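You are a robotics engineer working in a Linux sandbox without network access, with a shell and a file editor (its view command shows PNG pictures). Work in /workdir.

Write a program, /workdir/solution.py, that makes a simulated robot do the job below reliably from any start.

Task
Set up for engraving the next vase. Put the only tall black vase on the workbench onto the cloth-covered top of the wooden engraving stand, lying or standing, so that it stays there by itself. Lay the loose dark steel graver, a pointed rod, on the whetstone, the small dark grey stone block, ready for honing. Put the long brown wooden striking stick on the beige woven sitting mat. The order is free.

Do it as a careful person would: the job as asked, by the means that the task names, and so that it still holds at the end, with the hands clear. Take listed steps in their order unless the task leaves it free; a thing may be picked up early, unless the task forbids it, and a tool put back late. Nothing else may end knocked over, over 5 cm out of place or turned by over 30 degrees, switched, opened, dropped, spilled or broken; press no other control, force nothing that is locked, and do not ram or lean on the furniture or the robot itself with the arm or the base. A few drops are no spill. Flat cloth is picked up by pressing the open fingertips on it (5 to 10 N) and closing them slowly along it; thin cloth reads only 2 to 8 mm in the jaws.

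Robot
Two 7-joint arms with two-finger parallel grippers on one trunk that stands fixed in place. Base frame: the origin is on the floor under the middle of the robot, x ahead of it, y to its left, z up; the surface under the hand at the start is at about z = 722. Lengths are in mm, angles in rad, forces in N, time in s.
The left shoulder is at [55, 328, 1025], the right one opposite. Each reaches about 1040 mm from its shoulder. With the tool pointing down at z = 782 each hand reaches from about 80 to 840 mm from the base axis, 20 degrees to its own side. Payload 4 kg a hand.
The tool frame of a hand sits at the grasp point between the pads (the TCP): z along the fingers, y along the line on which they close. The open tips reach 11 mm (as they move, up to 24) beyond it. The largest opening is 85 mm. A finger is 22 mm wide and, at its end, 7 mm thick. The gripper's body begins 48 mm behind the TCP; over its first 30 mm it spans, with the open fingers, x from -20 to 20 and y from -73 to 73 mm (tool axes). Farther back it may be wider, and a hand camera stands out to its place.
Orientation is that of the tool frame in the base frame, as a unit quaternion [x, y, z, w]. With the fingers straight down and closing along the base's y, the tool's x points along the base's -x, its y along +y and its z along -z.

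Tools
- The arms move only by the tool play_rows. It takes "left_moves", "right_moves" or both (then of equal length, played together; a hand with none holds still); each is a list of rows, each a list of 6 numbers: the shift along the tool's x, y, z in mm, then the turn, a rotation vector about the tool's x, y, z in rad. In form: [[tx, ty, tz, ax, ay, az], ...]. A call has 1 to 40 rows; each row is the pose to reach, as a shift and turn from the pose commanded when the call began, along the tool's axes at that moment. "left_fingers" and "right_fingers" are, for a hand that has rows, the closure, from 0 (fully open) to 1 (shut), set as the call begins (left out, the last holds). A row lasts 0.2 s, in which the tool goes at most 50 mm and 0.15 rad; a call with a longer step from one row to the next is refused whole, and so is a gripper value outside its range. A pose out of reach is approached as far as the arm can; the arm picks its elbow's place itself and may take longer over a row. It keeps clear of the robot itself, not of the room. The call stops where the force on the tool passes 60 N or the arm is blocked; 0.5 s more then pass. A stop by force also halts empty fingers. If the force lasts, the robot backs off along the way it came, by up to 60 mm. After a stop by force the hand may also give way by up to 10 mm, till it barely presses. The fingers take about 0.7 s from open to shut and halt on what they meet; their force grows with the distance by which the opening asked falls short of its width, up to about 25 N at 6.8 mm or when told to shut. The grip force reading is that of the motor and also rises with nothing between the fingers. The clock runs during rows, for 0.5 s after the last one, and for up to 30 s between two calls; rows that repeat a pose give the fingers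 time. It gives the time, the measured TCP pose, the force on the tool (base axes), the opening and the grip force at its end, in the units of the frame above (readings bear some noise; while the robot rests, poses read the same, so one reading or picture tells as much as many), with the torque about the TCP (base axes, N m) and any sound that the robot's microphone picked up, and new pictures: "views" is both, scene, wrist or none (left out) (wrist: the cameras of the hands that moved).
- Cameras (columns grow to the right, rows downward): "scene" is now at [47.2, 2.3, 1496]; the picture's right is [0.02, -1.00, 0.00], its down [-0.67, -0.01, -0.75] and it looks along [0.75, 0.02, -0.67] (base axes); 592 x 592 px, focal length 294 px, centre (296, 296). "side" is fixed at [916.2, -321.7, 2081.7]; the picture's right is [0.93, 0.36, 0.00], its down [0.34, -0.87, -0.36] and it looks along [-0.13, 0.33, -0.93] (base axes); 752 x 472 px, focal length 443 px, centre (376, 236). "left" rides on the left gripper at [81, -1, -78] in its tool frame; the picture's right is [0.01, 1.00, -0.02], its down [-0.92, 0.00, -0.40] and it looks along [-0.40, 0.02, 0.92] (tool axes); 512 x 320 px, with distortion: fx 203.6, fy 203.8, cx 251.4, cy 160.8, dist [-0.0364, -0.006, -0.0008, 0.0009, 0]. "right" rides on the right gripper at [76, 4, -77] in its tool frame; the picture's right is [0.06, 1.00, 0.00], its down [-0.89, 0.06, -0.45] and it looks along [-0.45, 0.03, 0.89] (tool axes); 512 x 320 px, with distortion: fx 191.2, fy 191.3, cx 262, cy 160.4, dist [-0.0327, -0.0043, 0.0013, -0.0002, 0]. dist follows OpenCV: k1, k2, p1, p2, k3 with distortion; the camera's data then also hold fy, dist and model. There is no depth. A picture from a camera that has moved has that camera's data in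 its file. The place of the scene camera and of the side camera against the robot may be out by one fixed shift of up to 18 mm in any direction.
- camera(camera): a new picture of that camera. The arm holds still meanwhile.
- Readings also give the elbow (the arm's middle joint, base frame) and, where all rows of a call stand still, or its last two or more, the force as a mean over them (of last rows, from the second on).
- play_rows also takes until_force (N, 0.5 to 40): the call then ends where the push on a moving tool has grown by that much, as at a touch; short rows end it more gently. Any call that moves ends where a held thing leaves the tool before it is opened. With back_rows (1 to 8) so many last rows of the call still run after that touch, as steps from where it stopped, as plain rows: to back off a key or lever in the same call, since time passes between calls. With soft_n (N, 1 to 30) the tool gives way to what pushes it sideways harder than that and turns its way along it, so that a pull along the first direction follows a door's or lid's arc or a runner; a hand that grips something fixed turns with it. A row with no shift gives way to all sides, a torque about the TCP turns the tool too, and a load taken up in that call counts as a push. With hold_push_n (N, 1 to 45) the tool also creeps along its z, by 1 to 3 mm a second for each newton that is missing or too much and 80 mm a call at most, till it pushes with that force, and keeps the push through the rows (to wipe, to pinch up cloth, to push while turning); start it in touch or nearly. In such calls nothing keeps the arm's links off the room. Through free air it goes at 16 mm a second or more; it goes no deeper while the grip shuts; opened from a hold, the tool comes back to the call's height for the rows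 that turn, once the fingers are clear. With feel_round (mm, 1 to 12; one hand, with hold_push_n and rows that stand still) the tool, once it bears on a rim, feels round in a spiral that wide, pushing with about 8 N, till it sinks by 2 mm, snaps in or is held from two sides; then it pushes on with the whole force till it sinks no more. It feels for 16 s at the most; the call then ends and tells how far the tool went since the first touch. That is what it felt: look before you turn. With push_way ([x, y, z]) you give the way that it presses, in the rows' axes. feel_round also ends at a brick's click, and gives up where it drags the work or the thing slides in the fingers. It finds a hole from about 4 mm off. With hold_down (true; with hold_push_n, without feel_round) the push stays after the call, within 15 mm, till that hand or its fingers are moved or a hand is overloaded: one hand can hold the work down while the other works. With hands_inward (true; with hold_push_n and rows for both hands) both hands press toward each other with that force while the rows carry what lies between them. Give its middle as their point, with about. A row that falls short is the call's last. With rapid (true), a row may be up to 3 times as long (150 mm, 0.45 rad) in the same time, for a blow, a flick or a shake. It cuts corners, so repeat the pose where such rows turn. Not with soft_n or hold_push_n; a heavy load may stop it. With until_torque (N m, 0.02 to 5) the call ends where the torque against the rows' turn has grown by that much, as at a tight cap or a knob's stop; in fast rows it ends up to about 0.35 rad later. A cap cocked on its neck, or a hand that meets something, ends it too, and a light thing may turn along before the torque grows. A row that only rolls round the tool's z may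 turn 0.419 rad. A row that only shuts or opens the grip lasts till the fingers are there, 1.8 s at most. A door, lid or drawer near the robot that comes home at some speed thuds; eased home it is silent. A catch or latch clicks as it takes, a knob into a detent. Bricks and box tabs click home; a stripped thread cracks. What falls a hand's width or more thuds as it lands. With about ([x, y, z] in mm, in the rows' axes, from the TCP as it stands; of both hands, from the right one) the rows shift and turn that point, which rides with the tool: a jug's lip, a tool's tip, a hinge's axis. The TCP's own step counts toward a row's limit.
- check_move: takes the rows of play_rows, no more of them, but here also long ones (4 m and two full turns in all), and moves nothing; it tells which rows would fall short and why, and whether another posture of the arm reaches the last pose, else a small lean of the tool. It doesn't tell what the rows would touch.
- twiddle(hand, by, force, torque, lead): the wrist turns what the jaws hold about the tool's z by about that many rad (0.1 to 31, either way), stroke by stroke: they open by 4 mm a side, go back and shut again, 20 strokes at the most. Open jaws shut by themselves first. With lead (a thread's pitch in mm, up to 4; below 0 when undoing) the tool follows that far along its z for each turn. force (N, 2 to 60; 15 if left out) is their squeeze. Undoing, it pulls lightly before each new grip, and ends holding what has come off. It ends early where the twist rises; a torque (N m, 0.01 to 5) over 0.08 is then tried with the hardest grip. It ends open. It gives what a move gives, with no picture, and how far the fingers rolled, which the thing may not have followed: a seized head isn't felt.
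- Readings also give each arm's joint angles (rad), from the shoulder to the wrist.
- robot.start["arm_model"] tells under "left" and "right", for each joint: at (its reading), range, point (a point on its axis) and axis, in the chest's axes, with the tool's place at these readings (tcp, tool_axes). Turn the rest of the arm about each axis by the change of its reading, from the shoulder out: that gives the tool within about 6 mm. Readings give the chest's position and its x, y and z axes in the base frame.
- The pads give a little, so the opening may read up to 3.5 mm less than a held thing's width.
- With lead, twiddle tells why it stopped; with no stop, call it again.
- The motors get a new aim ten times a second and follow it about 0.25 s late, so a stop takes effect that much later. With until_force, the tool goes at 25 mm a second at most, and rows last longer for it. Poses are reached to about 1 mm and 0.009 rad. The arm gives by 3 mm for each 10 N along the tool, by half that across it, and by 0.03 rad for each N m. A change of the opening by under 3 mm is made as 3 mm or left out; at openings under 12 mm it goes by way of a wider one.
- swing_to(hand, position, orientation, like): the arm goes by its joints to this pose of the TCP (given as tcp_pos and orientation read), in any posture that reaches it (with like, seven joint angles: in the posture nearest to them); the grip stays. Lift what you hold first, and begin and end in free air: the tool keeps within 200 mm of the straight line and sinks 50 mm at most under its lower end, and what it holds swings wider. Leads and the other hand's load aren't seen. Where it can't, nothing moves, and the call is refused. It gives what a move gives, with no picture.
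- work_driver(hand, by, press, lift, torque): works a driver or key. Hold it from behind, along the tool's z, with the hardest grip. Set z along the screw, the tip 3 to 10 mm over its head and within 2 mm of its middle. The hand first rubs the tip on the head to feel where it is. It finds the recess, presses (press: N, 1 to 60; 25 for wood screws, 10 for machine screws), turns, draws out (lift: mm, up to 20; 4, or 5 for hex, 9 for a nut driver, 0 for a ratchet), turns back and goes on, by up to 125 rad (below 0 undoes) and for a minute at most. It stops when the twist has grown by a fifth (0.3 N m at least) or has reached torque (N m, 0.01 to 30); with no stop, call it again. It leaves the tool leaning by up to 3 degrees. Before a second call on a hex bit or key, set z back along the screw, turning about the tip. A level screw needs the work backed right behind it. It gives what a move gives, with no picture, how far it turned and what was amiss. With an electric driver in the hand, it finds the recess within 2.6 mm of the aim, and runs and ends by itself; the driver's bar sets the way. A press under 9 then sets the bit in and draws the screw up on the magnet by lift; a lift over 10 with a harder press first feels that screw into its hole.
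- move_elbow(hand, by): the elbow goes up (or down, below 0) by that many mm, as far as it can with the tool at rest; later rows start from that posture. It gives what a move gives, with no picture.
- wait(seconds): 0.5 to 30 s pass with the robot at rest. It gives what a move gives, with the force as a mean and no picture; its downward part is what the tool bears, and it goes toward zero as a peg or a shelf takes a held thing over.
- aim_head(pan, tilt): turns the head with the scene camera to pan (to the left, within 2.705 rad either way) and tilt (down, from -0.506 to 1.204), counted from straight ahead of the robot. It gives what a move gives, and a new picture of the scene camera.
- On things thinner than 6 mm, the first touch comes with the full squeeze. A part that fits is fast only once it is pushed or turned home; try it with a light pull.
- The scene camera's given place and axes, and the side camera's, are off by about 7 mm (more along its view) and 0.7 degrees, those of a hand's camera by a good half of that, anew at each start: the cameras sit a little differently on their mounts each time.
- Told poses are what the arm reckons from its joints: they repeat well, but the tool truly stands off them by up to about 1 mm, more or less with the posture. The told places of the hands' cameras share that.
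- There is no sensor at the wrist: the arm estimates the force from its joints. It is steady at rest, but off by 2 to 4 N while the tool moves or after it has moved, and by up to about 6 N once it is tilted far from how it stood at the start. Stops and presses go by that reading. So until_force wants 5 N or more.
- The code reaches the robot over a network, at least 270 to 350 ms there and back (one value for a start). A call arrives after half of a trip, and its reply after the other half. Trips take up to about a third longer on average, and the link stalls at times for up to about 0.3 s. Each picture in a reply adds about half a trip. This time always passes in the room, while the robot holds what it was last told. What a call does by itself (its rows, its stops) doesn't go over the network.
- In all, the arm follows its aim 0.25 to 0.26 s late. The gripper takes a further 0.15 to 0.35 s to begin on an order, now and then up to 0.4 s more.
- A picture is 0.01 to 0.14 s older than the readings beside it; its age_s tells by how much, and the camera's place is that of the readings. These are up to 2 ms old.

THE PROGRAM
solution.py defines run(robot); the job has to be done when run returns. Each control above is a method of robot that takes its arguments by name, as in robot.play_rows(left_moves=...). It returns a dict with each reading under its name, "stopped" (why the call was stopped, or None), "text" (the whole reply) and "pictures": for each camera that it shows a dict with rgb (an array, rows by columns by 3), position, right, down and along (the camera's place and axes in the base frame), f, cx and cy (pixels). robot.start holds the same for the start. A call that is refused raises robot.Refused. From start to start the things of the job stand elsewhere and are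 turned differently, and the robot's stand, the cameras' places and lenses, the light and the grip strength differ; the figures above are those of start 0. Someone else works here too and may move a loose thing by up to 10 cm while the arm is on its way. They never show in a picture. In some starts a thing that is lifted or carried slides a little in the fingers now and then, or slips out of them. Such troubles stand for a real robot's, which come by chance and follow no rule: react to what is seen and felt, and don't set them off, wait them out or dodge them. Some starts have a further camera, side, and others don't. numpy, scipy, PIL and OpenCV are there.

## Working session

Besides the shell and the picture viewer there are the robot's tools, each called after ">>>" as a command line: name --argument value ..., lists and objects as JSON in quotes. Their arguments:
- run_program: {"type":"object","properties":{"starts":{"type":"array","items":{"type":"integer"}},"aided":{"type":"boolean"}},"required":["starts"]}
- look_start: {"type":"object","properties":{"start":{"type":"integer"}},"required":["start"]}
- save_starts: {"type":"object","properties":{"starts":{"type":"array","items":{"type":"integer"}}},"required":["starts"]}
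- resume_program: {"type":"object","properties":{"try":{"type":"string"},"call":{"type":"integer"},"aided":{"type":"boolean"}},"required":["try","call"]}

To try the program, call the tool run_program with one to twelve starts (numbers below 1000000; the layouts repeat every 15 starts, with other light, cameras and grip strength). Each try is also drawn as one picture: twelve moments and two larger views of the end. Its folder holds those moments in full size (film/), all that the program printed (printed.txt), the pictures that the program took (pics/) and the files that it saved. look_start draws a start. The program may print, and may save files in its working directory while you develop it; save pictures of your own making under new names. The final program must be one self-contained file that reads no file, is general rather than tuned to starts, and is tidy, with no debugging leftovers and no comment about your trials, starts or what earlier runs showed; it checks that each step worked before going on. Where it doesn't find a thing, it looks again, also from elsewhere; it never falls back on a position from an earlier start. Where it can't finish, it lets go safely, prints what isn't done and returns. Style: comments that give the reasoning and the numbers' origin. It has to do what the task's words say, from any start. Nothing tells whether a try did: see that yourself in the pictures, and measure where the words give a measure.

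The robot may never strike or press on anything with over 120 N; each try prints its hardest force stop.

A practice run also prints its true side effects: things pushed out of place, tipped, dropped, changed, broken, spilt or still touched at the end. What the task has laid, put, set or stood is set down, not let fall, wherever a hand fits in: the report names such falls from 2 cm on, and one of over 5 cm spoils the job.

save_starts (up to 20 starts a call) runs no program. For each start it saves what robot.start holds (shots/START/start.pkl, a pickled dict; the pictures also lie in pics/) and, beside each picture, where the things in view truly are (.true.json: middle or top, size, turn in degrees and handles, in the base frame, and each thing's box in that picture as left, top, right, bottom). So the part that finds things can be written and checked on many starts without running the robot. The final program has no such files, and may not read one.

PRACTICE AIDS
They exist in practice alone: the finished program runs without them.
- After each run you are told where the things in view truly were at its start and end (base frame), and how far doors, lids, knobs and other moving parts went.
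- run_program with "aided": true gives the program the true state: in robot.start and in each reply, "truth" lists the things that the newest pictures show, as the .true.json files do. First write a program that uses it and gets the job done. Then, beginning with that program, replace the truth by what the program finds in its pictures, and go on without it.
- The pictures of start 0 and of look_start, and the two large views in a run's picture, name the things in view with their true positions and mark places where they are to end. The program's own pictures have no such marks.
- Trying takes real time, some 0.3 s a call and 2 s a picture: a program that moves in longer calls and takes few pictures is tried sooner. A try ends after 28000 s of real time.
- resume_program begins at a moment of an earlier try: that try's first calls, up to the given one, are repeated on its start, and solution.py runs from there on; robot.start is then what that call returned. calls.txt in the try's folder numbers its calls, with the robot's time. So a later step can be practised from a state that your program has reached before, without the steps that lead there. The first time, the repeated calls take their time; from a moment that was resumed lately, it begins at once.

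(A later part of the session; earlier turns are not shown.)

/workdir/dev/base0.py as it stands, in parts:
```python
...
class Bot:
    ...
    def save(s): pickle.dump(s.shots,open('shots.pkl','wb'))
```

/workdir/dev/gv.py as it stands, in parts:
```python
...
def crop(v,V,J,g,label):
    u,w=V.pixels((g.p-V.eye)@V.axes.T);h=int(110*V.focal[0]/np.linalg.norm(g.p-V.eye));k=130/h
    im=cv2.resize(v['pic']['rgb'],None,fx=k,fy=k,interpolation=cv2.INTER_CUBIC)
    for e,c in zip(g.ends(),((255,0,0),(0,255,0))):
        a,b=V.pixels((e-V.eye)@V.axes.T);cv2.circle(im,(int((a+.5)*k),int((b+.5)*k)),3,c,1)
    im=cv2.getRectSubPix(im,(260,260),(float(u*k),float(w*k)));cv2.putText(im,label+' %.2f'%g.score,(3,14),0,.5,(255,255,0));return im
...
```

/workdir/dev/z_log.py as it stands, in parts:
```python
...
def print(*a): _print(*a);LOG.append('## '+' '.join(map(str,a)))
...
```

>>> run_program --starts '[4001,4002,4003,4004,4005,4006,4007,4008,4009,4010,4011,4012]'

```text
start 4001: the program ran to its end; ended at 485 s after 209 calls; force stops 0; side effects: none; picture: runs/021_start4001/film.png
truly, at the start (base frame, mm): plain vase middle [816.0, -322.0, 924.0], turned -59.0 degrees; engraving stand top [986.0, 214.0, 1059.0], turned -93.0 degrees; graver middle [372.0, 87.0, 726.0], turned 13.0 degrees; whetstone middle [638.0, -299.0, 731.0], turned -83.0 degrees; striking stick middle [1018.0, -96.0, 737.0], turned -66.0 degrees; sitting mat middle [630.0, 157.0, 722.0], its own corners [[522.0, 441.0, 723.0], [484.0, -113.0, 723.0], [745.0, -104.0, 723.0], [774.0, 408.0, 723.0]], 100% lying open; earphone case lid middle [537.0, -347.0, 737.0], turned to 28.0 degrees (shut 0.0, open 100.0); earphone case middle [530.0, -323.0, 732.0], turned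 -165.0 degrees
truly, at the end (base frame, mm): plain vase middle [906.0, 268.0, 1256.0], turned 13.0 degrees; engraving stand top [986.0, 214.0, 1059.0], turned -93.0 degrees; graver middle [637.0, -287.0, 744.0], turned 96.0 degrees; whetstone middle [638.0, -298.0, 731.0], turned -83.0 degrees; striking stick middle [612.0, 157.0, 739.0], turned 87.0 degrees; sitting mat middle [630.0, 157.0, 722.0], its own corners [[522.0, 440.0, 723.0], [484.0, -113.0, 723.0], [745.0, -104.0, 723.0], [774.0, 408.0, 723.0]], 100% lying open
truly, parts that move: earphone case lid turns from 0 (shut) to 100 (open) degrees: 28 at the start, -0 to 28 on the way, 28 at the end; earphone case lid turns from 0 (shut) to 100 (open) degrees: -0 at the start, -0 to -0 on the way, -0 at the end; earphone case lid turns from 0 (shut) to 100 (open) degrees: 28 at the start, 28 to 28 on the way, 28 at the end; dividers leg turns from 2 (shut) to 80 (open) degrees: 52 at the start, 52 to 52 on the way, 52 at the end; earphone case ring turns from 0 (shut) to 75 (open) degrees: -0 at the start, -0 to -0 on the way, -0 at the end
Vase, stick and graver are in their places.

start 4002: the program ran to its end; ended at 365 s after 159 calls; force stops 0; side effects: none; picture: runs/021_start4002/film.png
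truly, at the start (base frame, mm): plain vase middle [793.0, -652.0, 916.0], turned -60.0 degrees; engraving stand top [974.0, -119.0, 1051.0], turned -94.0 degrees; graver middle [308.0, -272.0, 718.0], turned 153.0 degrees; whetstone middle [428.0, -575.0, 723.0], turned 61.0 degrees; striking stick middle [1028.0, -405.0, 728.0], turned 50.0 degrees; sitting mat middle [617.0, -169.0, 715.0], its own corners [[514.0, 116.0, 715.0], [465.0, -437.0, 715.0], [727.0, -432.0, 715.0], [766.0, 79.0, 715.0]], 100% lying open
truly, at the end (base frame, mm): plain vase middle [882.0, -73.0, 1247.0], turned -35.0 degrees; engraving stand top [974.0, -119.0, 1051.0], turned -94.0 degrees; graver middle [422.0, -584.0, 735.0], turned -118.0 degrees; whetstone middle [427.0, -576.0, 723.0], turned 62.0 degrees; striking stick middle [593.0, -177.0, 730.0], turned -93.0 degrees; sitting mat middle [617.0, -169.0, 715.0], its own corners [[514.0, 116.0, 715.0], [465.0, -437.0, 715.0], [727.0, -432.0, 715.0], [766.0, 79.0, 715.0]], 100% lying open
truly, parts that move: earphone case lid turns from 0 (shut) to 100 (open) degrees: 28 at the start, 28 to 28 on the way, 28 at the end; earphone case lid turns from 0 (shut) to 100 (open) degrees: -0 at the start, -0 to -0 on the way, -0 at the end; earphone case lid turns from 0 (shut) to 100 (open) degrees: 28 at the start, -0 to 28 on the way, 28 at the end; dividers leg turns from 2 (shut) to 80 (open) degrees: 52 at the start, 52 to 52 on the way, 52 at the end; earphone case ring turns from 0 (shut) to 75 (open) degrees: -0 at the start, -0 to -0 on the way, -0 at the end; earphone case ring turns from 0 (shut) to 75 (open) degrees: -0 at the start, -0 to -0 on the way, -0 at the end; earphone case ring turns from 0 (shut) to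 75 (open) degrees: -0 at the start, -0 to -0 on the way, -0 at the end
Vase, stick and graver are in their places.

start 4003: the program ran to its end; ended at 445 s after 192 calls; force stops 0; side effects: none; picture: runs/021_start4003/film.png
truly, at the start (base frame, mm): plain vase middle [869.0, -178.0, 930.0], turned -50.0 degrees; engraving stand top [953.0, 379.0, 1065.0], turned -84.0 degrees; graver middle [380.0, 62.0, 732.0], turned 115.0 degrees; whetstone middle [700.0, -207.0, 736.0], turned 29.0 degrees; striking stick middle [905.0, 91.0, 744.0], turned 7.0 degrees; sitting mat middle [610.0, 267.0, 728.0], its own corners [[459.0, 530.0, 728.0], [508.0, -23.0, 728.0], [765.0, 27.0, 728.0], [713.0, 537.0, 728.0]], 100% lying open
truly, at the end (base frame, mm): plain vase middle [865.0, 419.0, 1262.0], turned -19.0 degrees; engraving stand top [953.0, 379.0, 1065.0], turned -84.0 degrees; graver middle [708.0, -201.0, 748.0], turned 30.0 degrees; whetstone middle [700.0, -207.0, 736.0], turned 28.0 degrees; striking stick middle [590.0, 258.0, 746.0], turned -84.0 degrees; sitting mat middle [610.0, 267.0, 728.0], its own corners [[459.0, 530.0, 728.0], [508.0, -23.0, 728.0], [765.0, 28.0, 728.0], [713.0, 537.0, 728.0]], 100% lying open
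truly, parts that move: earphone case lid turns from 0 (shut) to 100 (open) degrees: -0 at the start, -0 to 28 on the way, 28 at the end; dividers leg turns from 2 (shut) to 80 (open) degrees: 52 at the start, 52 to 52 on the way, 52 at the end; earphone case lid turns from 0 (shut) to 100 (open) degrees: 28 at the start, 28 to 28 on the way, 28 at the end; earphone case lid turns from 0 (shut) to 100 (open) degrees: -0 at the start, -0 to -0 on the way, -0 at the end; earphone case ring turns from 0 (shut) to 75 (open) degrees: -0 at the start, -0 to -0 on the way, -0 at the end
Vase, stick and graver are in their places.

start 4004: the program ran to its end; ended at 508 s after 215 calls; force stops 0; side effects: none; picture: runs/021_start4004/film.png
truly, at the start (base frame, mm): plain vase middle [812.0, -398.0, 929.0], turned -61.0 degrees; engraving stand top [1002.0, 132.0, 1064.0], turned -95.0 degrees; graver middle [449.0, -43.0, 732.0], turned -108.0 degrees; whetstone middle [660.0, -330.0, 736.0], turned 117.0 degrees; striking stick middle [1085.0, -165.0, 743.0], turned -76.0 degrees; sitting mat middle [644.0, 89.0, 728.0], its own corners [[547.0, 376.0, 728.0], [488.0, -177.0, 728.0], [750.0, -177.0, 728.0], [797.0, 334.0, 728.0]], 100% lying open; earphone case middle [527.0, -388.0, 738.0], turned -167.0 degrees; earphone case lid middle [533.0, -412.0, 742.0], turned to 28.0 degrees (shut 0.0, open 100.0)
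truly, at the end (base frame, mm): plain vase middle [903.0, 188.0, 1259.0], turned 15.0 degrees; engraving stand top [1002.0, 132.0, 1064.0], turned -95.0 degrees; graver middle [664.0, -338.0, 748.0], turned -64.0 degrees; whetstone middle [660.0, -331.0, 736.0], turned 117.0 degrees; striking stick middle [630.0, 95.0, 746.0], turned 84.0 degrees; sitting mat middle [644.0, 88.0, 728.0], its own corners [[546.0, 374.0, 728.0], [488.0, -177.0, 728.0], [750.0, -177.0, 728.0], [797.0, 333.0, 728.0]], 100% lying open
truly, parts that move: earphone case lid turns from 0 (shut) to 100 (open) degrees: 28 at the start, -0 to 28 on the way, 28 at the end; earphone case lid turns from 0 (shut) to 100 (open) degrees: -0 at the start, -0 to -0 on the way, -0 at the end; earphone case lid turns from 0 (shut) to 100 (open) degrees: 28 at the start, 28 to 28 on the way, 28 at the end; dividers leg turns from 2 (shut) to 80 (open) degrees: 52 at the start, 52 to 52 on the way, 52 at the end; earphone case ring turns from 0 (shut) to 75 (open) degrees: -0 at the start, -0 to -0 on the way, -0 at the end; earphone case ring turns from 0 (shut) to 75 (open) degrees: -0 at the start, -0 to -0 on the way, -0 at the end; earphone case ring turns from 0 (shut) to 75 (open) degrees: -0 at the start, -0 to -0 on the way, -0 at the end
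Vase, stick and graver are in their places.

start 4005: the program ran to its end; ended at 516 s after 225 calls; force stops 0; side effects: none; picture: runs/021_start4005/film.png
truly, at the start (base frame, mm): plain vase middle [804.0, -320.0, 925.0], turned -57.0 degrees; engraving stand top [958.0, 222.0, 1060.0], turned -91.0 degrees; graver middle [397.0, 79.0, 728.0], turned -30.0 degrees; whetstone middle [632.0, -315.0, 732.0], turned -45.0 degrees; striking stick middle [1013.0, -28.0, 740.0], turned 148.0 degrees; sitting mat middle [604.0, 154.0, 724.0], its own corners [[487.0, 434.0, 724.0], [466.0, -121.0, 724.0], [727.0, -103.0, 724.0], [740.0, 409.0, 724.0]], 100% lying open; earphone case lid middle [528.0, -356.0, 741.0], turned to 27.9 degrees (shut 0.0, open 100.0); earphone case middle [519.0, -328.0, 735.0], turned -163.0 degrees
truly, at the end (base frame, mm): plain vase middle [868.0, 275.0, 1257.0], turned -3.0 degrees; engraving stand top [958.0, 222.0, 1060.0], turned -91.0 degrees; graver middle [644.0, -326.0, 746.0], turned -45.0 degrees; whetstone middle [632.0, -315.0, 732.0], turned -45.0 degrees; striking stick middle [580.0, 152.0, 742.0], turned -90.0 degrees; sitting mat middle [604.0, 154.0, 724.0], its own corners [[487.0, 434.0, 724.0], [466.0, -121.0, 724.0], [727.0, -103.0, 724.0], [740.0, 409.0, 724.0]], 100% lying open
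truly, parts that move: earphone case lid turns from 0 (shut) to 100 (open) degrees: 27.9 at the start, -0 to 27.9 on the way, 27.9 at the end; earphone case lid turns from 0 (shut) to 100 (open) degrees: -0 at the start, -0 to -0 on the way, -0 at the end; earphone case lid turns from 0 (shut) to 100 (open) degrees: 27.9 at the start, 27.9 to 27.9 on the way, 27.9 at the end; dividers leg turns from 2 (shut) to 80 (open) degrees: 52 at the start, 52 to 52 on the way, 52 at the end
Vase, stick and graver are in their places.

start 4006: the program ran to its end; ended at 498 s after 209 calls; force stops 0; side effects: none; picture: runs/021_start4006/film.png
truly, at the start (base frame, mm): plain vase middle [827.0, -388.0, 931.0], turned -59.0 degrees; engraving stand top [996.0, 149.0, 1066.0], turned -93.0 degrees; graver middle [506.0, -191.0, 734.0], turned -7.0 degrees; whetstone middle [690.0, -398.0, 739.0], turned 77.0 degrees; striking stick middle [964.0, -125.0, 743.0], turned 131.0 degrees; sitting mat middle [641.0, 92.0, 730.0], its own corners [[532.0, 375.0, 730.0], [495.0, -179.0, 730.0], [757.0, -169.0, 730.0], [784.0, 342.0, 730.0]], 100% lying open; earphone case middle [542.0, -388.0, 741.0], turned -165.0 degrees; earphone case lid middle [550.0, -416.0, 747.0], turned to 27.9 degrees (shut 0.0, open 100.0)
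truly, at the end (base frame, mm): plain vase middle [918.0, 204.0, 1264.0], turned 16.0 degrees; engraving stand top [996.0, 149.0, 1066.0], turned -93.0 degrees; graver middle [692.0, -386.0, 752.0], turned 77.0 degrees; whetstone middle [690.0, -398.0, 739.0], turned 77.0 degrees; striking stick middle [620.0, 78.0, 745.0], turned -92.0 degrees; sitting mat middle [641.0, 93.0, 730.0], its own corners [[533.0, 376.0, 730.0], [495.0, -178.0, 730.0], [756.0, -168.0, 730.0], [785.0, 344.0, 730.0]], 100% lying open
truly, parts that move: earphone case lid turns from 0 (shut) to 100 (open) degrees: 27.9 at the start, -0 to 27.9 on the way, 27.9 at the end; dividers leg turns from 2 (shut) to 80 (open) degrees: 52 at the start, 52 to 52 on the way, 52 at the end; earphone case lid turns from 0 (shut) to 100 (open) degrees: 27.9 at the start, 27.9 to 27.9 on the way, 27.9 at the end; earphone case lid turns from 0 (shut) to 100 (open) degrees: -0 at the start, -0 to -0 on the way, -0 at the end; earphone case ring turns from 0 (shut) to 75 (open) degrees: -0.2 at the start, -0.2 to -0.1 on the way, -0.2 at the end; earphone case ring turns from 0 (shut) to 75 (open) degrees: -0.1 at the start, -0.1 to -0.1 on the way, -0.1 at the end; earphone case ring turns from 0 (shut) to 75 (open) degrees: -0.2 at the start, -0.2 to -0.2 on the way, -0.2 at the end; earphone case lid turns from 0 (shut) to 100 (open) degrees: 27.9 at the start, 27.9 to 27.9 on the way, 27.9 at the end
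Vase, stick and graver are in their places.

start 4007: the program ran to its end; ended at 524 s after 234 calls; force stops 0; side effects: none; picture: runs/021_start4007/film.png
truly, at the start (base frame, mm): plain vase middle [790.0, -289.0, 916.0], turned -57.0 degrees; engraving stand top [944.0, 253.0, 1051.0], turned -91.0 degrees; graver middle [284.0, 23.0, 719.0], turned 100.0 degrees; whetstone middle [431.0, -316.0, 724.0], turned -87.0 degrees; striking stick middle [1032.0, -83.0, 730.0], turned 154.0 degrees; sitting mat middle [590.0, 185.0, 715.0], its own corners [[474.0, 465.0, 715.0], [452.0, -90.0, 715.0], [714.0, -72.0, 715.0], [727.0, 440.0, 715.0]], 100% lying open; earphone case lid middle [513.0, -323.0, 730.0], turned to 28.0 degrees (shut 0.0, open 100.0); earphone case middle [505.0, -298.0, 725.0], turned -163.0 degrees
truly, at the end (base frame, mm): plain vase middle [863.0, 306.0, 1248.0], turned -3.0 degrees; engraving stand top [944.0, 253.0, 1051.0], turned -91.0 degrees; graver middle [432.0, -304.0, 737.0], turned 93.0 degrees; whetstone middle [431.0, -317.0, 724.0], turned -87.0 degrees; striking stick middle [568.0, 185.0, 732.0], turned -90.0 degrees; sitting mat middle [590.0, 186.0, 715.0], its own corners [[474.0, 465.0, 715.0], [452.0, -88.0, 715.0], [713.0, -72.0, 715.0], [727.0, 440.0, 715.0]], 100% lying open
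truly, parts that move: earphone case lid turns from 0 (shut) to 100 (open) degrees: 28 at the start, -0 to 28 on the way, -0 at the end; earphone case lid turns from 0 (shut) to 100 (open) degrees: 28 at the start, 28 to 28 on the way, 28 at the end; earphone case lid turns from 0 (shut) to 100 (open) degrees: -0 at the start, -0 to -0 on the way, -0 at the end; dividers leg turns from 2 (shut) to 80 (open) degrees: 52 at the start, 52 to 52 on the way, 52 at the end; earphone case ring turns from 0 (shut) to 75 (open) degrees: -0 at the start, -0 to -0 on the way, -0 at the end; earphone case ring turns from 0 (shut) to 75 (open) degrees: -0 at the start, -0 to -0 on the way, -0 at the end; earphone case ring turns from 0 (shut) to 75 (open) degrees: -0 at the start, -0 to -0 on the way, -0 at the end
Vase, stick and graver are in their places.

start 4008: the program ran to its end; ended at 434 s after 186 calls; force stops 0; side effects: none; picture: runs/021_start4008/film.png
truly, at the start (base frame, mm): plain vase middle [823.0, -329.0, 930.0], turned -57.0 degrees; engraving stand top [975.0, 212.0, 1065.0], turned -91.0 degrees; graver middle [374.0, 58.0, 733.0], turned -133.0 degrees; whetstone middle [665.0, -273.0, 738.0], turned -147.0 degrees; striking stick middle [1010.0, -87.0, 744.0], turned -128.0 degrees; sitting mat middle [622.0, 144.0, 729.0], its own corners [[504.0, 424.0, 729.0], [484.0, -131.0, 729.0], [746.0, -113.0, 729.0], [758.0, 399.0, 729.0]], 100% lying open; earphone case lid middle [546.0, -365.0, 745.0], turned to 28.0 degrees (shut 0.0, open 100.0); earphone case middle [538.0, -339.0, 739.0], turned -163.0 degrees
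truly, at the end (base frame, mm): plain vase middle [893.0, 265.0, 1262.0], turned 17.0 degrees; engraving stand top [975.0, 212.0, 1065.0], turned -91.0 degrees; graver middle [658.0, -280.0, 751.0], turned -146.0 degrees; whetstone middle [665.0, -273.0, 738.0], turned -146.0 degrees; striking stick middle [604.0, 146.0, 747.0], turned -94.0 degrees; sitting mat middle [622.0, 144.0, 729.0], its own corners [[504.0, 424.0, 729.0], [484.0, -131.0, 729.0], [746.0, -113.0, 729.0], [758.0, 399.0, 729.0]], 100% lying open
truly, parts that move: earphone case lid turns from 0 (shut) to 100 (open) degrees: 28 at the start, -0 to 28 on the way, 28 at the end; dividers leg turns from 2 (shut) to 80 (open) degrees: 52 at the start, 52 to 52 on the way, 52 at the end; earphone case lid turns from 0 (shut) to 100 (open) degrees: 28 at the start, 28 to 28 on the way, 28 at the end; earphone case lid turns from 0 (shut) to 100 (open) degrees: -0 at the start, -0 to -0 on the way, -0 at the end; earphone case ring turns from 0 (shut) to 75 (open) degrees: -0 at the start, -0 to -0 on the way, -0 at the end; earphone case ring turns from 0 (shut) to 75 (open) degrees: -0 at the start, -0 to -0 on the way, -0 at the end; earphone case ring turns from 0 (shut) to 75 (open) degrees: -0 at the start, -0 to -0 on the way, -0 at the end
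Vase, stick and graver are in their places.

start 4009: the program ran to its end; ended at 518 s after 224 calls; force stops 0; side effects: none; picture: runs/021_start4009/film.png
truly, at the start (base frame, mm): plain vase middle [819.0, -340.0, 913.0], turned -57.0 degrees; engraving stand top [968.0, 203.0, 1048.0], turned -91.0 degrees; graver middle [405.0, -111.0, 716.0], turned -45.0 degrees; whetstone middle [659.0, -364.0, 721.0], turned 17.0 degrees; striking stick middle [1120.0, -55.0, 726.0], turned 46.0 degrees; sitting mat middle [614.0, 132.0, 712.0], its own corners [[495.0, 410.0, 712.0], [479.0, -145.0, 712.0], [740.0, -124.0, 712.0], [748.0, 388.0, 712.0]], 100% lying open; earphone case lid middle [543.0, -379.0, 728.0], turned to 28.0 degrees (shut 0.0, open 100.0); earphone case middle [534.0, -351.0, 723.0], turned -163.0 degrees
truly, at the end (base frame, mm): plain vase middle [859.0, 254.0, 1243.0], turned 18.0 degrees; engraving stand top [968.0, 203.0, 1048.0], turned -91.0 degrees; graver middle [671.0, -361.0, 734.0], turned 19.0 degrees; whetstone middle [659.0, -364.0, 721.0], turned 17.0 degrees; striking stick middle [594.0, 132.0, 728.0], turned 90.0 degrees; sitting mat middle [614.0, 132.0, 712.0], its own corners [[495.0, 410.0, 712.0], [479.0, -144.0, 712.0], [740.0, -124.0, 712.0], [748.0, 388.0, 712.0]], 100% lying open
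truly, parts that move: earphone case lid turns from 0 (shut) to 100 (open) degrees: 28 at the start, -0 to 28 on the way, 28 at the end; dividers leg turns from 2 (shut) to 80 (open) degrees: 52 at the start, 52 to 52 on the way, 52 at the end; earphone case lid turns from 0 (shut) to 100 (open) degrees: 28 at the start, 28 to 28 on the way, 28 at the end; earphone case lid turns from 0 (shut) to 100 (open) degrees: -0 at the start, -0 to -0 on the way, -0 at the end; earphone case ring turns from 0 (shut) to 75 (open) degrees: -0.1 at the start, -0.1 to -0.1 on the way, -0.1 at the end
Vase, stick and graver are in their places.

start 4010: the program ran to its end; ended at 473 s after 199 calls; force stops 0; side effects: none; picture: runs/021_start4010/film.png
truly, at the start (base frame, mm): plain vase middle [825.0, -655.0, 926.0], turned -58.0 degrees; engraving stand top [989.0, -117.0, 1061.0], turned -92.0 degrees; graver middle [467.0, -517.0, 729.0], turned -91.0 degrees; whetstone middle [706.0, -617.0, 733.0], turned -85.0 degrees; striking stick middle [1023.0, -443.0, 740.0], turned -21.0 degrees; sitting mat middle [634.0, -177.0, 725.0], its own corners [[523.0, 105.0, 725.0], [491.0, -450.0, 725.0], [753.0, -437.0, 725.0], [776.0, 75.0, 725.0]], 100% lying open
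truly, at the end (base frame, mm): plain vase middle [882.0, -168.0, 1256.0], turned -17.0 degrees; engraving stand top [989.0, -117.0, 1061.0], turned -92.0 degrees; graver middle [708.0, -628.0, 745.0], turned -86.0 degrees; whetstone middle [706.0, -617.0, 733.0], turned -86.0 degrees; striking stick middle [621.0, -174.0, 742.0], turned -86.0 degrees; sitting mat middle [634.0, -177.0, 725.0], its own corners [[523.0, 105.0, 725.0], [491.0, -450.0, 725.0], [753.0, -437.0, 725.0], [775.0, 74.0, 725.0]], 100% lying open
truly, parts that move: earphone case lid turns from 0 (shut) to 100 (open) degrees: 27.9 at the start, 27.9 to 27.9 on the way, 27.9 at the end; earphone case lid turns from 0 (shut) to 100 (open) degrees: -0 at the start, -0 to -0 on the way, -0 at the end; earphone case lid turns from 0 (shut) to 100 (open) degrees: -0 at the start, -0 to 27.9 on the way, 27.9 at the end; dividers leg turns from 2 (shut) to 80 (open) degrees: 52 at the start, 52 to 52 on the way, 52 at the end; earphone case ring turns from 0 (shut) to 75 (open) degrees: -0.2 at the start, -0.2 to -0.2 on the way, -0.2 at the end; earphone case ring turns from 0 (shut) to 75 (open) degrees: -0.1 at the start, -0.1 to -0.1 on the way, -0.1 at the end; earphone case ring turns from 0 (shut) to 75 (open) degrees: -0.1 at the start, -0.2 to -0.1 on the way, -0.2 at the end
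Vase, stick and graver are in their places.

start 4011: the program ran to its end; ended at 508 s after 212 calls; force stops 0; side effects: none; picture: runs/021_start4011/film.png
truly, at the start (base frame, mm): plain vase middle [884.0, -242.0, 915.0], turned -51.0 degrees; engraving stand top [981.0, 312.0, 1050.0], turned -85.0 degrees; graver middle [493.0, -146.0, 717.0], turned 72.0 degrees; whetstone middle [717.0, -237.0, 722.0], turned 78.0 degrees; striking stick middle [1117.0, 19.0, 729.0], turned 18.0 degrees; sitting mat middle [636.0, 208.0, 713.0], its own corners [[491.0, 474.0, 714.0], [528.0, -80.0, 714.0], [786.0, -35.0, 714.0], [746.0, 476.0, 714.0]], 100% lying open
truly, at the end (base frame, mm): plain vase middle [877.0, 354.0, 1245.0], turned 1.0 degrees; engraving stand top [981.0, 312.0, 1050.0], turned -85.0 degrees; graver middle [720.0, -224.0, 734.0], turned 77.0 degrees; whetstone middle [717.0, -236.0, 722.0], turned 78.0 degrees; striking stick middle [619.0, 210.0, 731.0], turned 95.0 degrees; sitting mat middle [636.0, 208.0, 713.0], its own corners [[491.0, 474.0, 714.0], [528.0, -80.0, 714.0], [786.0, -35.0, 714.0], [746.0, 476.0, 714.0]], 100% lying open
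truly, parts that move: earphone case lid turns from 0 (shut) to 100 (open) degrees: -0 at the start, -0 to 28 on the way, 28 at the end; earphone case lid turns from 0 (shut) to 100 (open) degrees: -0 at the start, -0 to -0 on the way, -0 at the end; earphone case lid turns from 0 (shut) to 100 (open) degrees: 28 at the start, 28 to 28 on the way, 28 at the end; dividers leg turns from 2 (shut) to 80 (open) degrees: 52 at the start, 52 to 52 on the way, 52 at the end; earphone case ring turns from 0 (shut) to 75 (open) degrees: -0 at the start, -0 to -0 on the way, -0 at the end
Vase, stick and graver are in their places.

start 4012: the program ran to its end; ended at 477 s after 202 calls; force stops 0; side effects: none; picture: runs/021_start4012/film.png
truly, at the start (base frame, mm): plain vase middle [900.0, -226.0, 930.0], turned -50.0 degrees; engraving stand top [986.0, 331.0, 1065.0], turned -84.0 degrees; graver middle [386.0, 61.0, 732.0], turned -126.0 degrees; whetstone middle [707.0, -248.0, 737.0], turned 6.0 degrees; striking stick middle [977.0, -16.0, 744.0], turned 42.0 degrees; sitting mat middle [643.0, 220.0, 729.0], its own corners [[493.0, 483.0, 729.0], [540.0, -70.0, 729.0], [797.0, -20.0, 729.0], [747.0, 490.0, 729.0]], 100% lying open
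truly, at the end (base frame, mm): plain vase middle [898.0, 374.0, 1262.0], turned 0.0 degrees; engraving stand top [986.0, 331.0, 1065.0], turned -84.0 degrees; graver middle [695.0, -248.0, 751.0], turned -173.0 degrees; whetstone middle [708.0, -248.0, 737.0], turned 5.0 degrees; striking stick middle [623.0, 217.0, 746.0], turned 97.0 degrees; sitting mat middle [643.0, 220.0, 729.0], its own corners [[493.0, 483.0, 729.0], [540.0, -70.0, 729.0], [797.0, -20.0, 729.0], [747.0, 490.0, 729.0]], 100% lying open
truly, parts that move: earphone case lid turns from 0 (shut) to 100 (open) degrees: -0 at the start, -0 to 28 on the way, 28 at the end; dividers leg turns from 2 (shut) to 80 (open) degrees: 52 at the start, 52 to 52 on the way, 52 at the end; earphone case lid turns from 0 (shut) to 100 (open) degrees: 28 at the start, 28 to 28 on the way, 28 at the end; earphone case lid turns from 0 (shut) to 100 (open) degrees: -0 at the start, -0 to -0 on the way, -0 at the end; earphone case ring turns from 0 (shut) to 75 (open) degrees: -0 at the start, -0 to -0 on the way, -0 at the end; earphone case ring turns from 0 (shut) to 75 (open) degrees: -0 at the start, -0 to -0 on the way, -0 at the end; earphone case ring turns from 0 (shut) to 75 (open) degrees: -0 at the start, -0.1 to -0 on the way, -0.1 at the end; earphone case lid turns from 0 (shut) to 100 (open) degrees: 28 at the start, 28 to 28 on the way, 28 at the end
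Vase, stick and graver are in their places.
```

```bash
cd /workdir && ls runs | tail -15 && ls runs/021_start4007 runs/021_start4007/film && cmp solution.py dev/sol_final1.py && echo same && cat runs/021_start4007/printed.txt | tail -20
```

```text
020_start312
020_start313
020_start314
021_start4001
021_start4002
021_start4003
021_start4004
021_start4005
021_start4006
021_start4007
021_start4008
021_start4009
021_start4010
021_start4011
021_start4012
runs/021_start4007:
calls.txt
film
film.png
pics
printed.txt
solution.py

runs/021_start4007/film:
00_0s.png
01_29s.png
02_76s.png
03_103s.png
04_140s.png
05_181s.png
06_250s.png
07_350s.png
08_406s.png
09_457s.png
10_495s.png
11_524s.png
same
Vase, stick and graver are in their places.
```

View /workdir/runs/021_start4007/film.png

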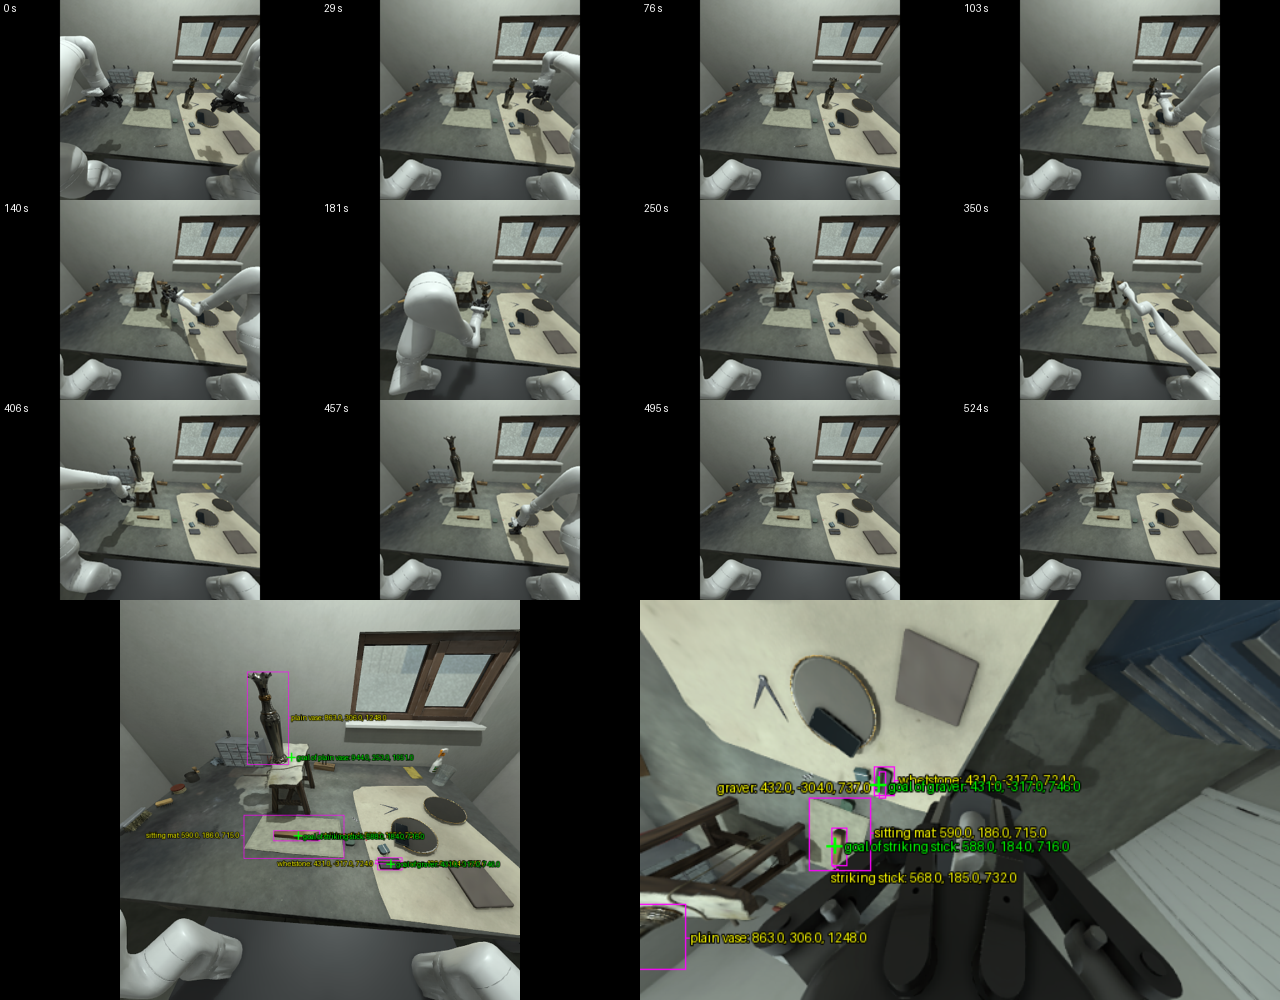

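```bash
cd /workdir && ls runs/021_start4007/pics | head -80; wc -l runs/021_start4007/calls.txt
```

```text
000_left.json
000_left.png
000_right.json
000_right.png
000_scene.json
000_scene.png
000_side.json
000_side.png
013_scene.json
013_scene.png
033_scene.json
033_scene.png
038_left.json
038_left.png
042_scene.json
042_scene.png
047_left.json
047_left.png
051_scene.json
051_scene.png
052_scene.json
052_scene.png
061_right.json
061_right.png
066_right.json
066_right.png
070_right.json
070_right.png
080_scene.json
080_scene.png
092_scene.json
092_scene.png
093_scene.json
093_scene.png
103_left.json
103_left.png
108_left.json
108_left.png
111_left.json
111_left.png
121_scene.json
121_scene.png
132_scene.json
132_scene.png
133_scene.json
133_scene.png
137_right.json
137_right.png
150_left.json
150_left.png
155_left.json
155_left.png
169_left.json
169_left.png
182_right.json
182_right.png
185_right.json
185_right.png
200_scene.json
200_scene.png
201_scene.json
201_scene.png
208_left.json
208_left.png
215_scene.json
215_scene.png
222_right.json
222_right.png
226_right.json
226_right.png
234_right.json
234_right.png
239_right.json
239_right.png
246_scene.json
246_scene.png
253_left.json
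253_left.png
260_scene.json
260_scene.png
233 runs/021_start4007/calls.txt
```

```bash
cd /workdir && python3 -c "
from PIL import Image
d='runs/021_start4007/'
fs=['film/01_29s.png','film/02_76s.png','film/08_406s.png','film/11_524s.png']
ims=[Image.open(d+f) for f in fs]
print([i.size for i in ims])
W=Image.new('RGB',(1500,1000))
for k,i in enumerate(ims):
    s=i.size[0]/592
    c=i.crop((int(350*s),int(320*s),int(480*s),int(407*s))).resize((750,500),Image.LANCZOS)
    W.paste(c,((k%2)*750,(k//2)*500))
W.save('/tmp/lid.png')
fs=['pics/222_right.png','pics/226_right.png','pics/234_right.png','pics/239_right.png']
W=Image.new('RGB',(1536,960))
for k,f in enumerate(fs):
    W.paste(Image.open(d+f).resize((768,480),Image.LANCZOS),((k%2)*768,(k//2)*480))
W.save('/tmp/lid2.png')
import numpy as np
a=np.asarray(Image.open(d+'film/02_76s.png').convert('RGB')).astype(int);b=np.asarray(Image.open(d+'film/11_524s.png').convert('RGB')).astype(int)
df=np.clip(np.abs(a-b).max(2)*5,0,255).astype('uint8')
W=Image.new('RGB',(a.shape[1]*3,a.shape[0]))
W.paste(Image.fromarray(a.astype('uint8')),(0,0));W.paste(Image.fromarray(b.astype('uint8')),(a.shape[1],0));W.paste(Image.fromarray(df).convert('RGB'),(2*a.shape[1],0))
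W.save('/tmp/lid3.png')
"
```

```text
[(640, 400), (640, 400), (640, 400), (640, 400)]
```

View /tmp/lid3.png

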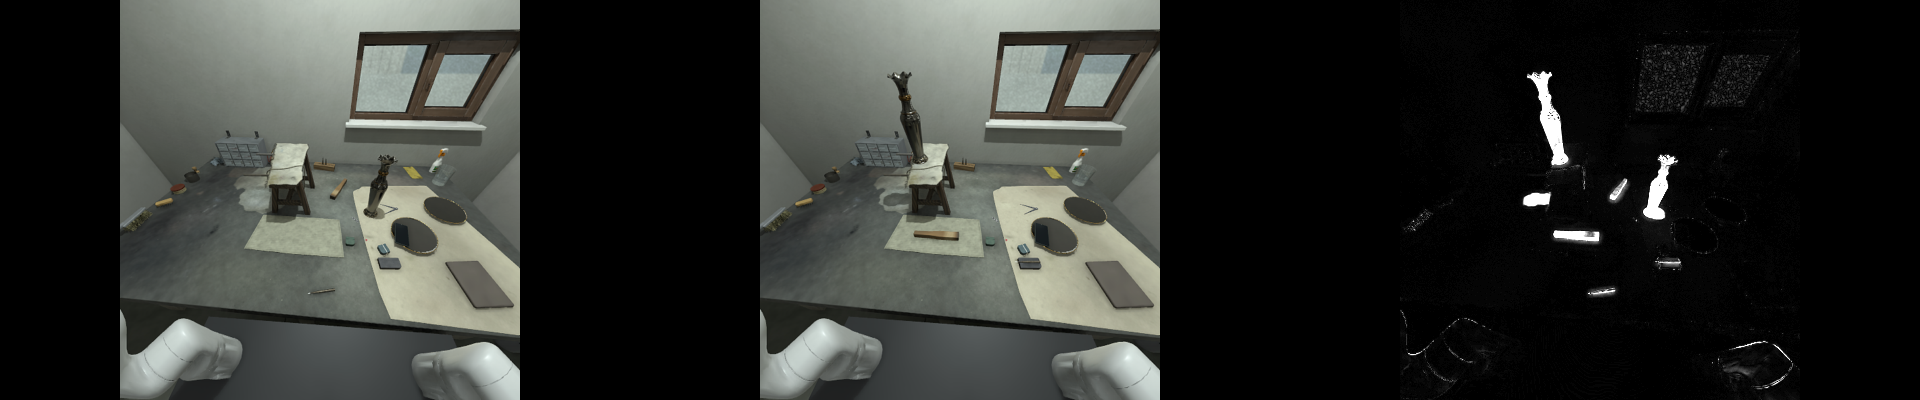

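View /tmp/lid2.png

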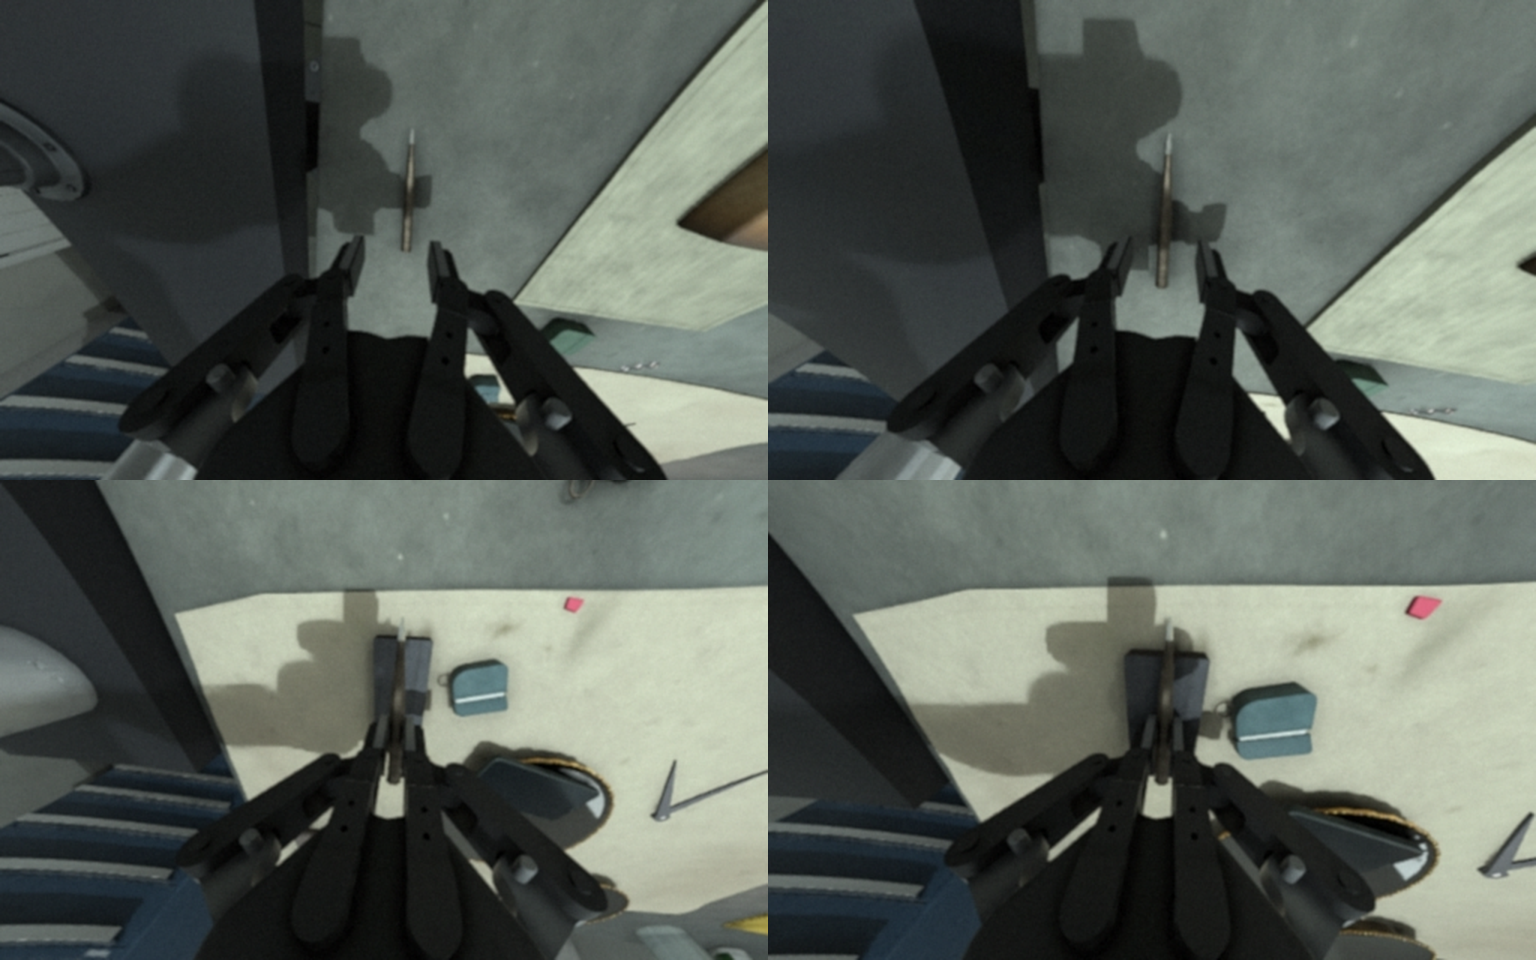

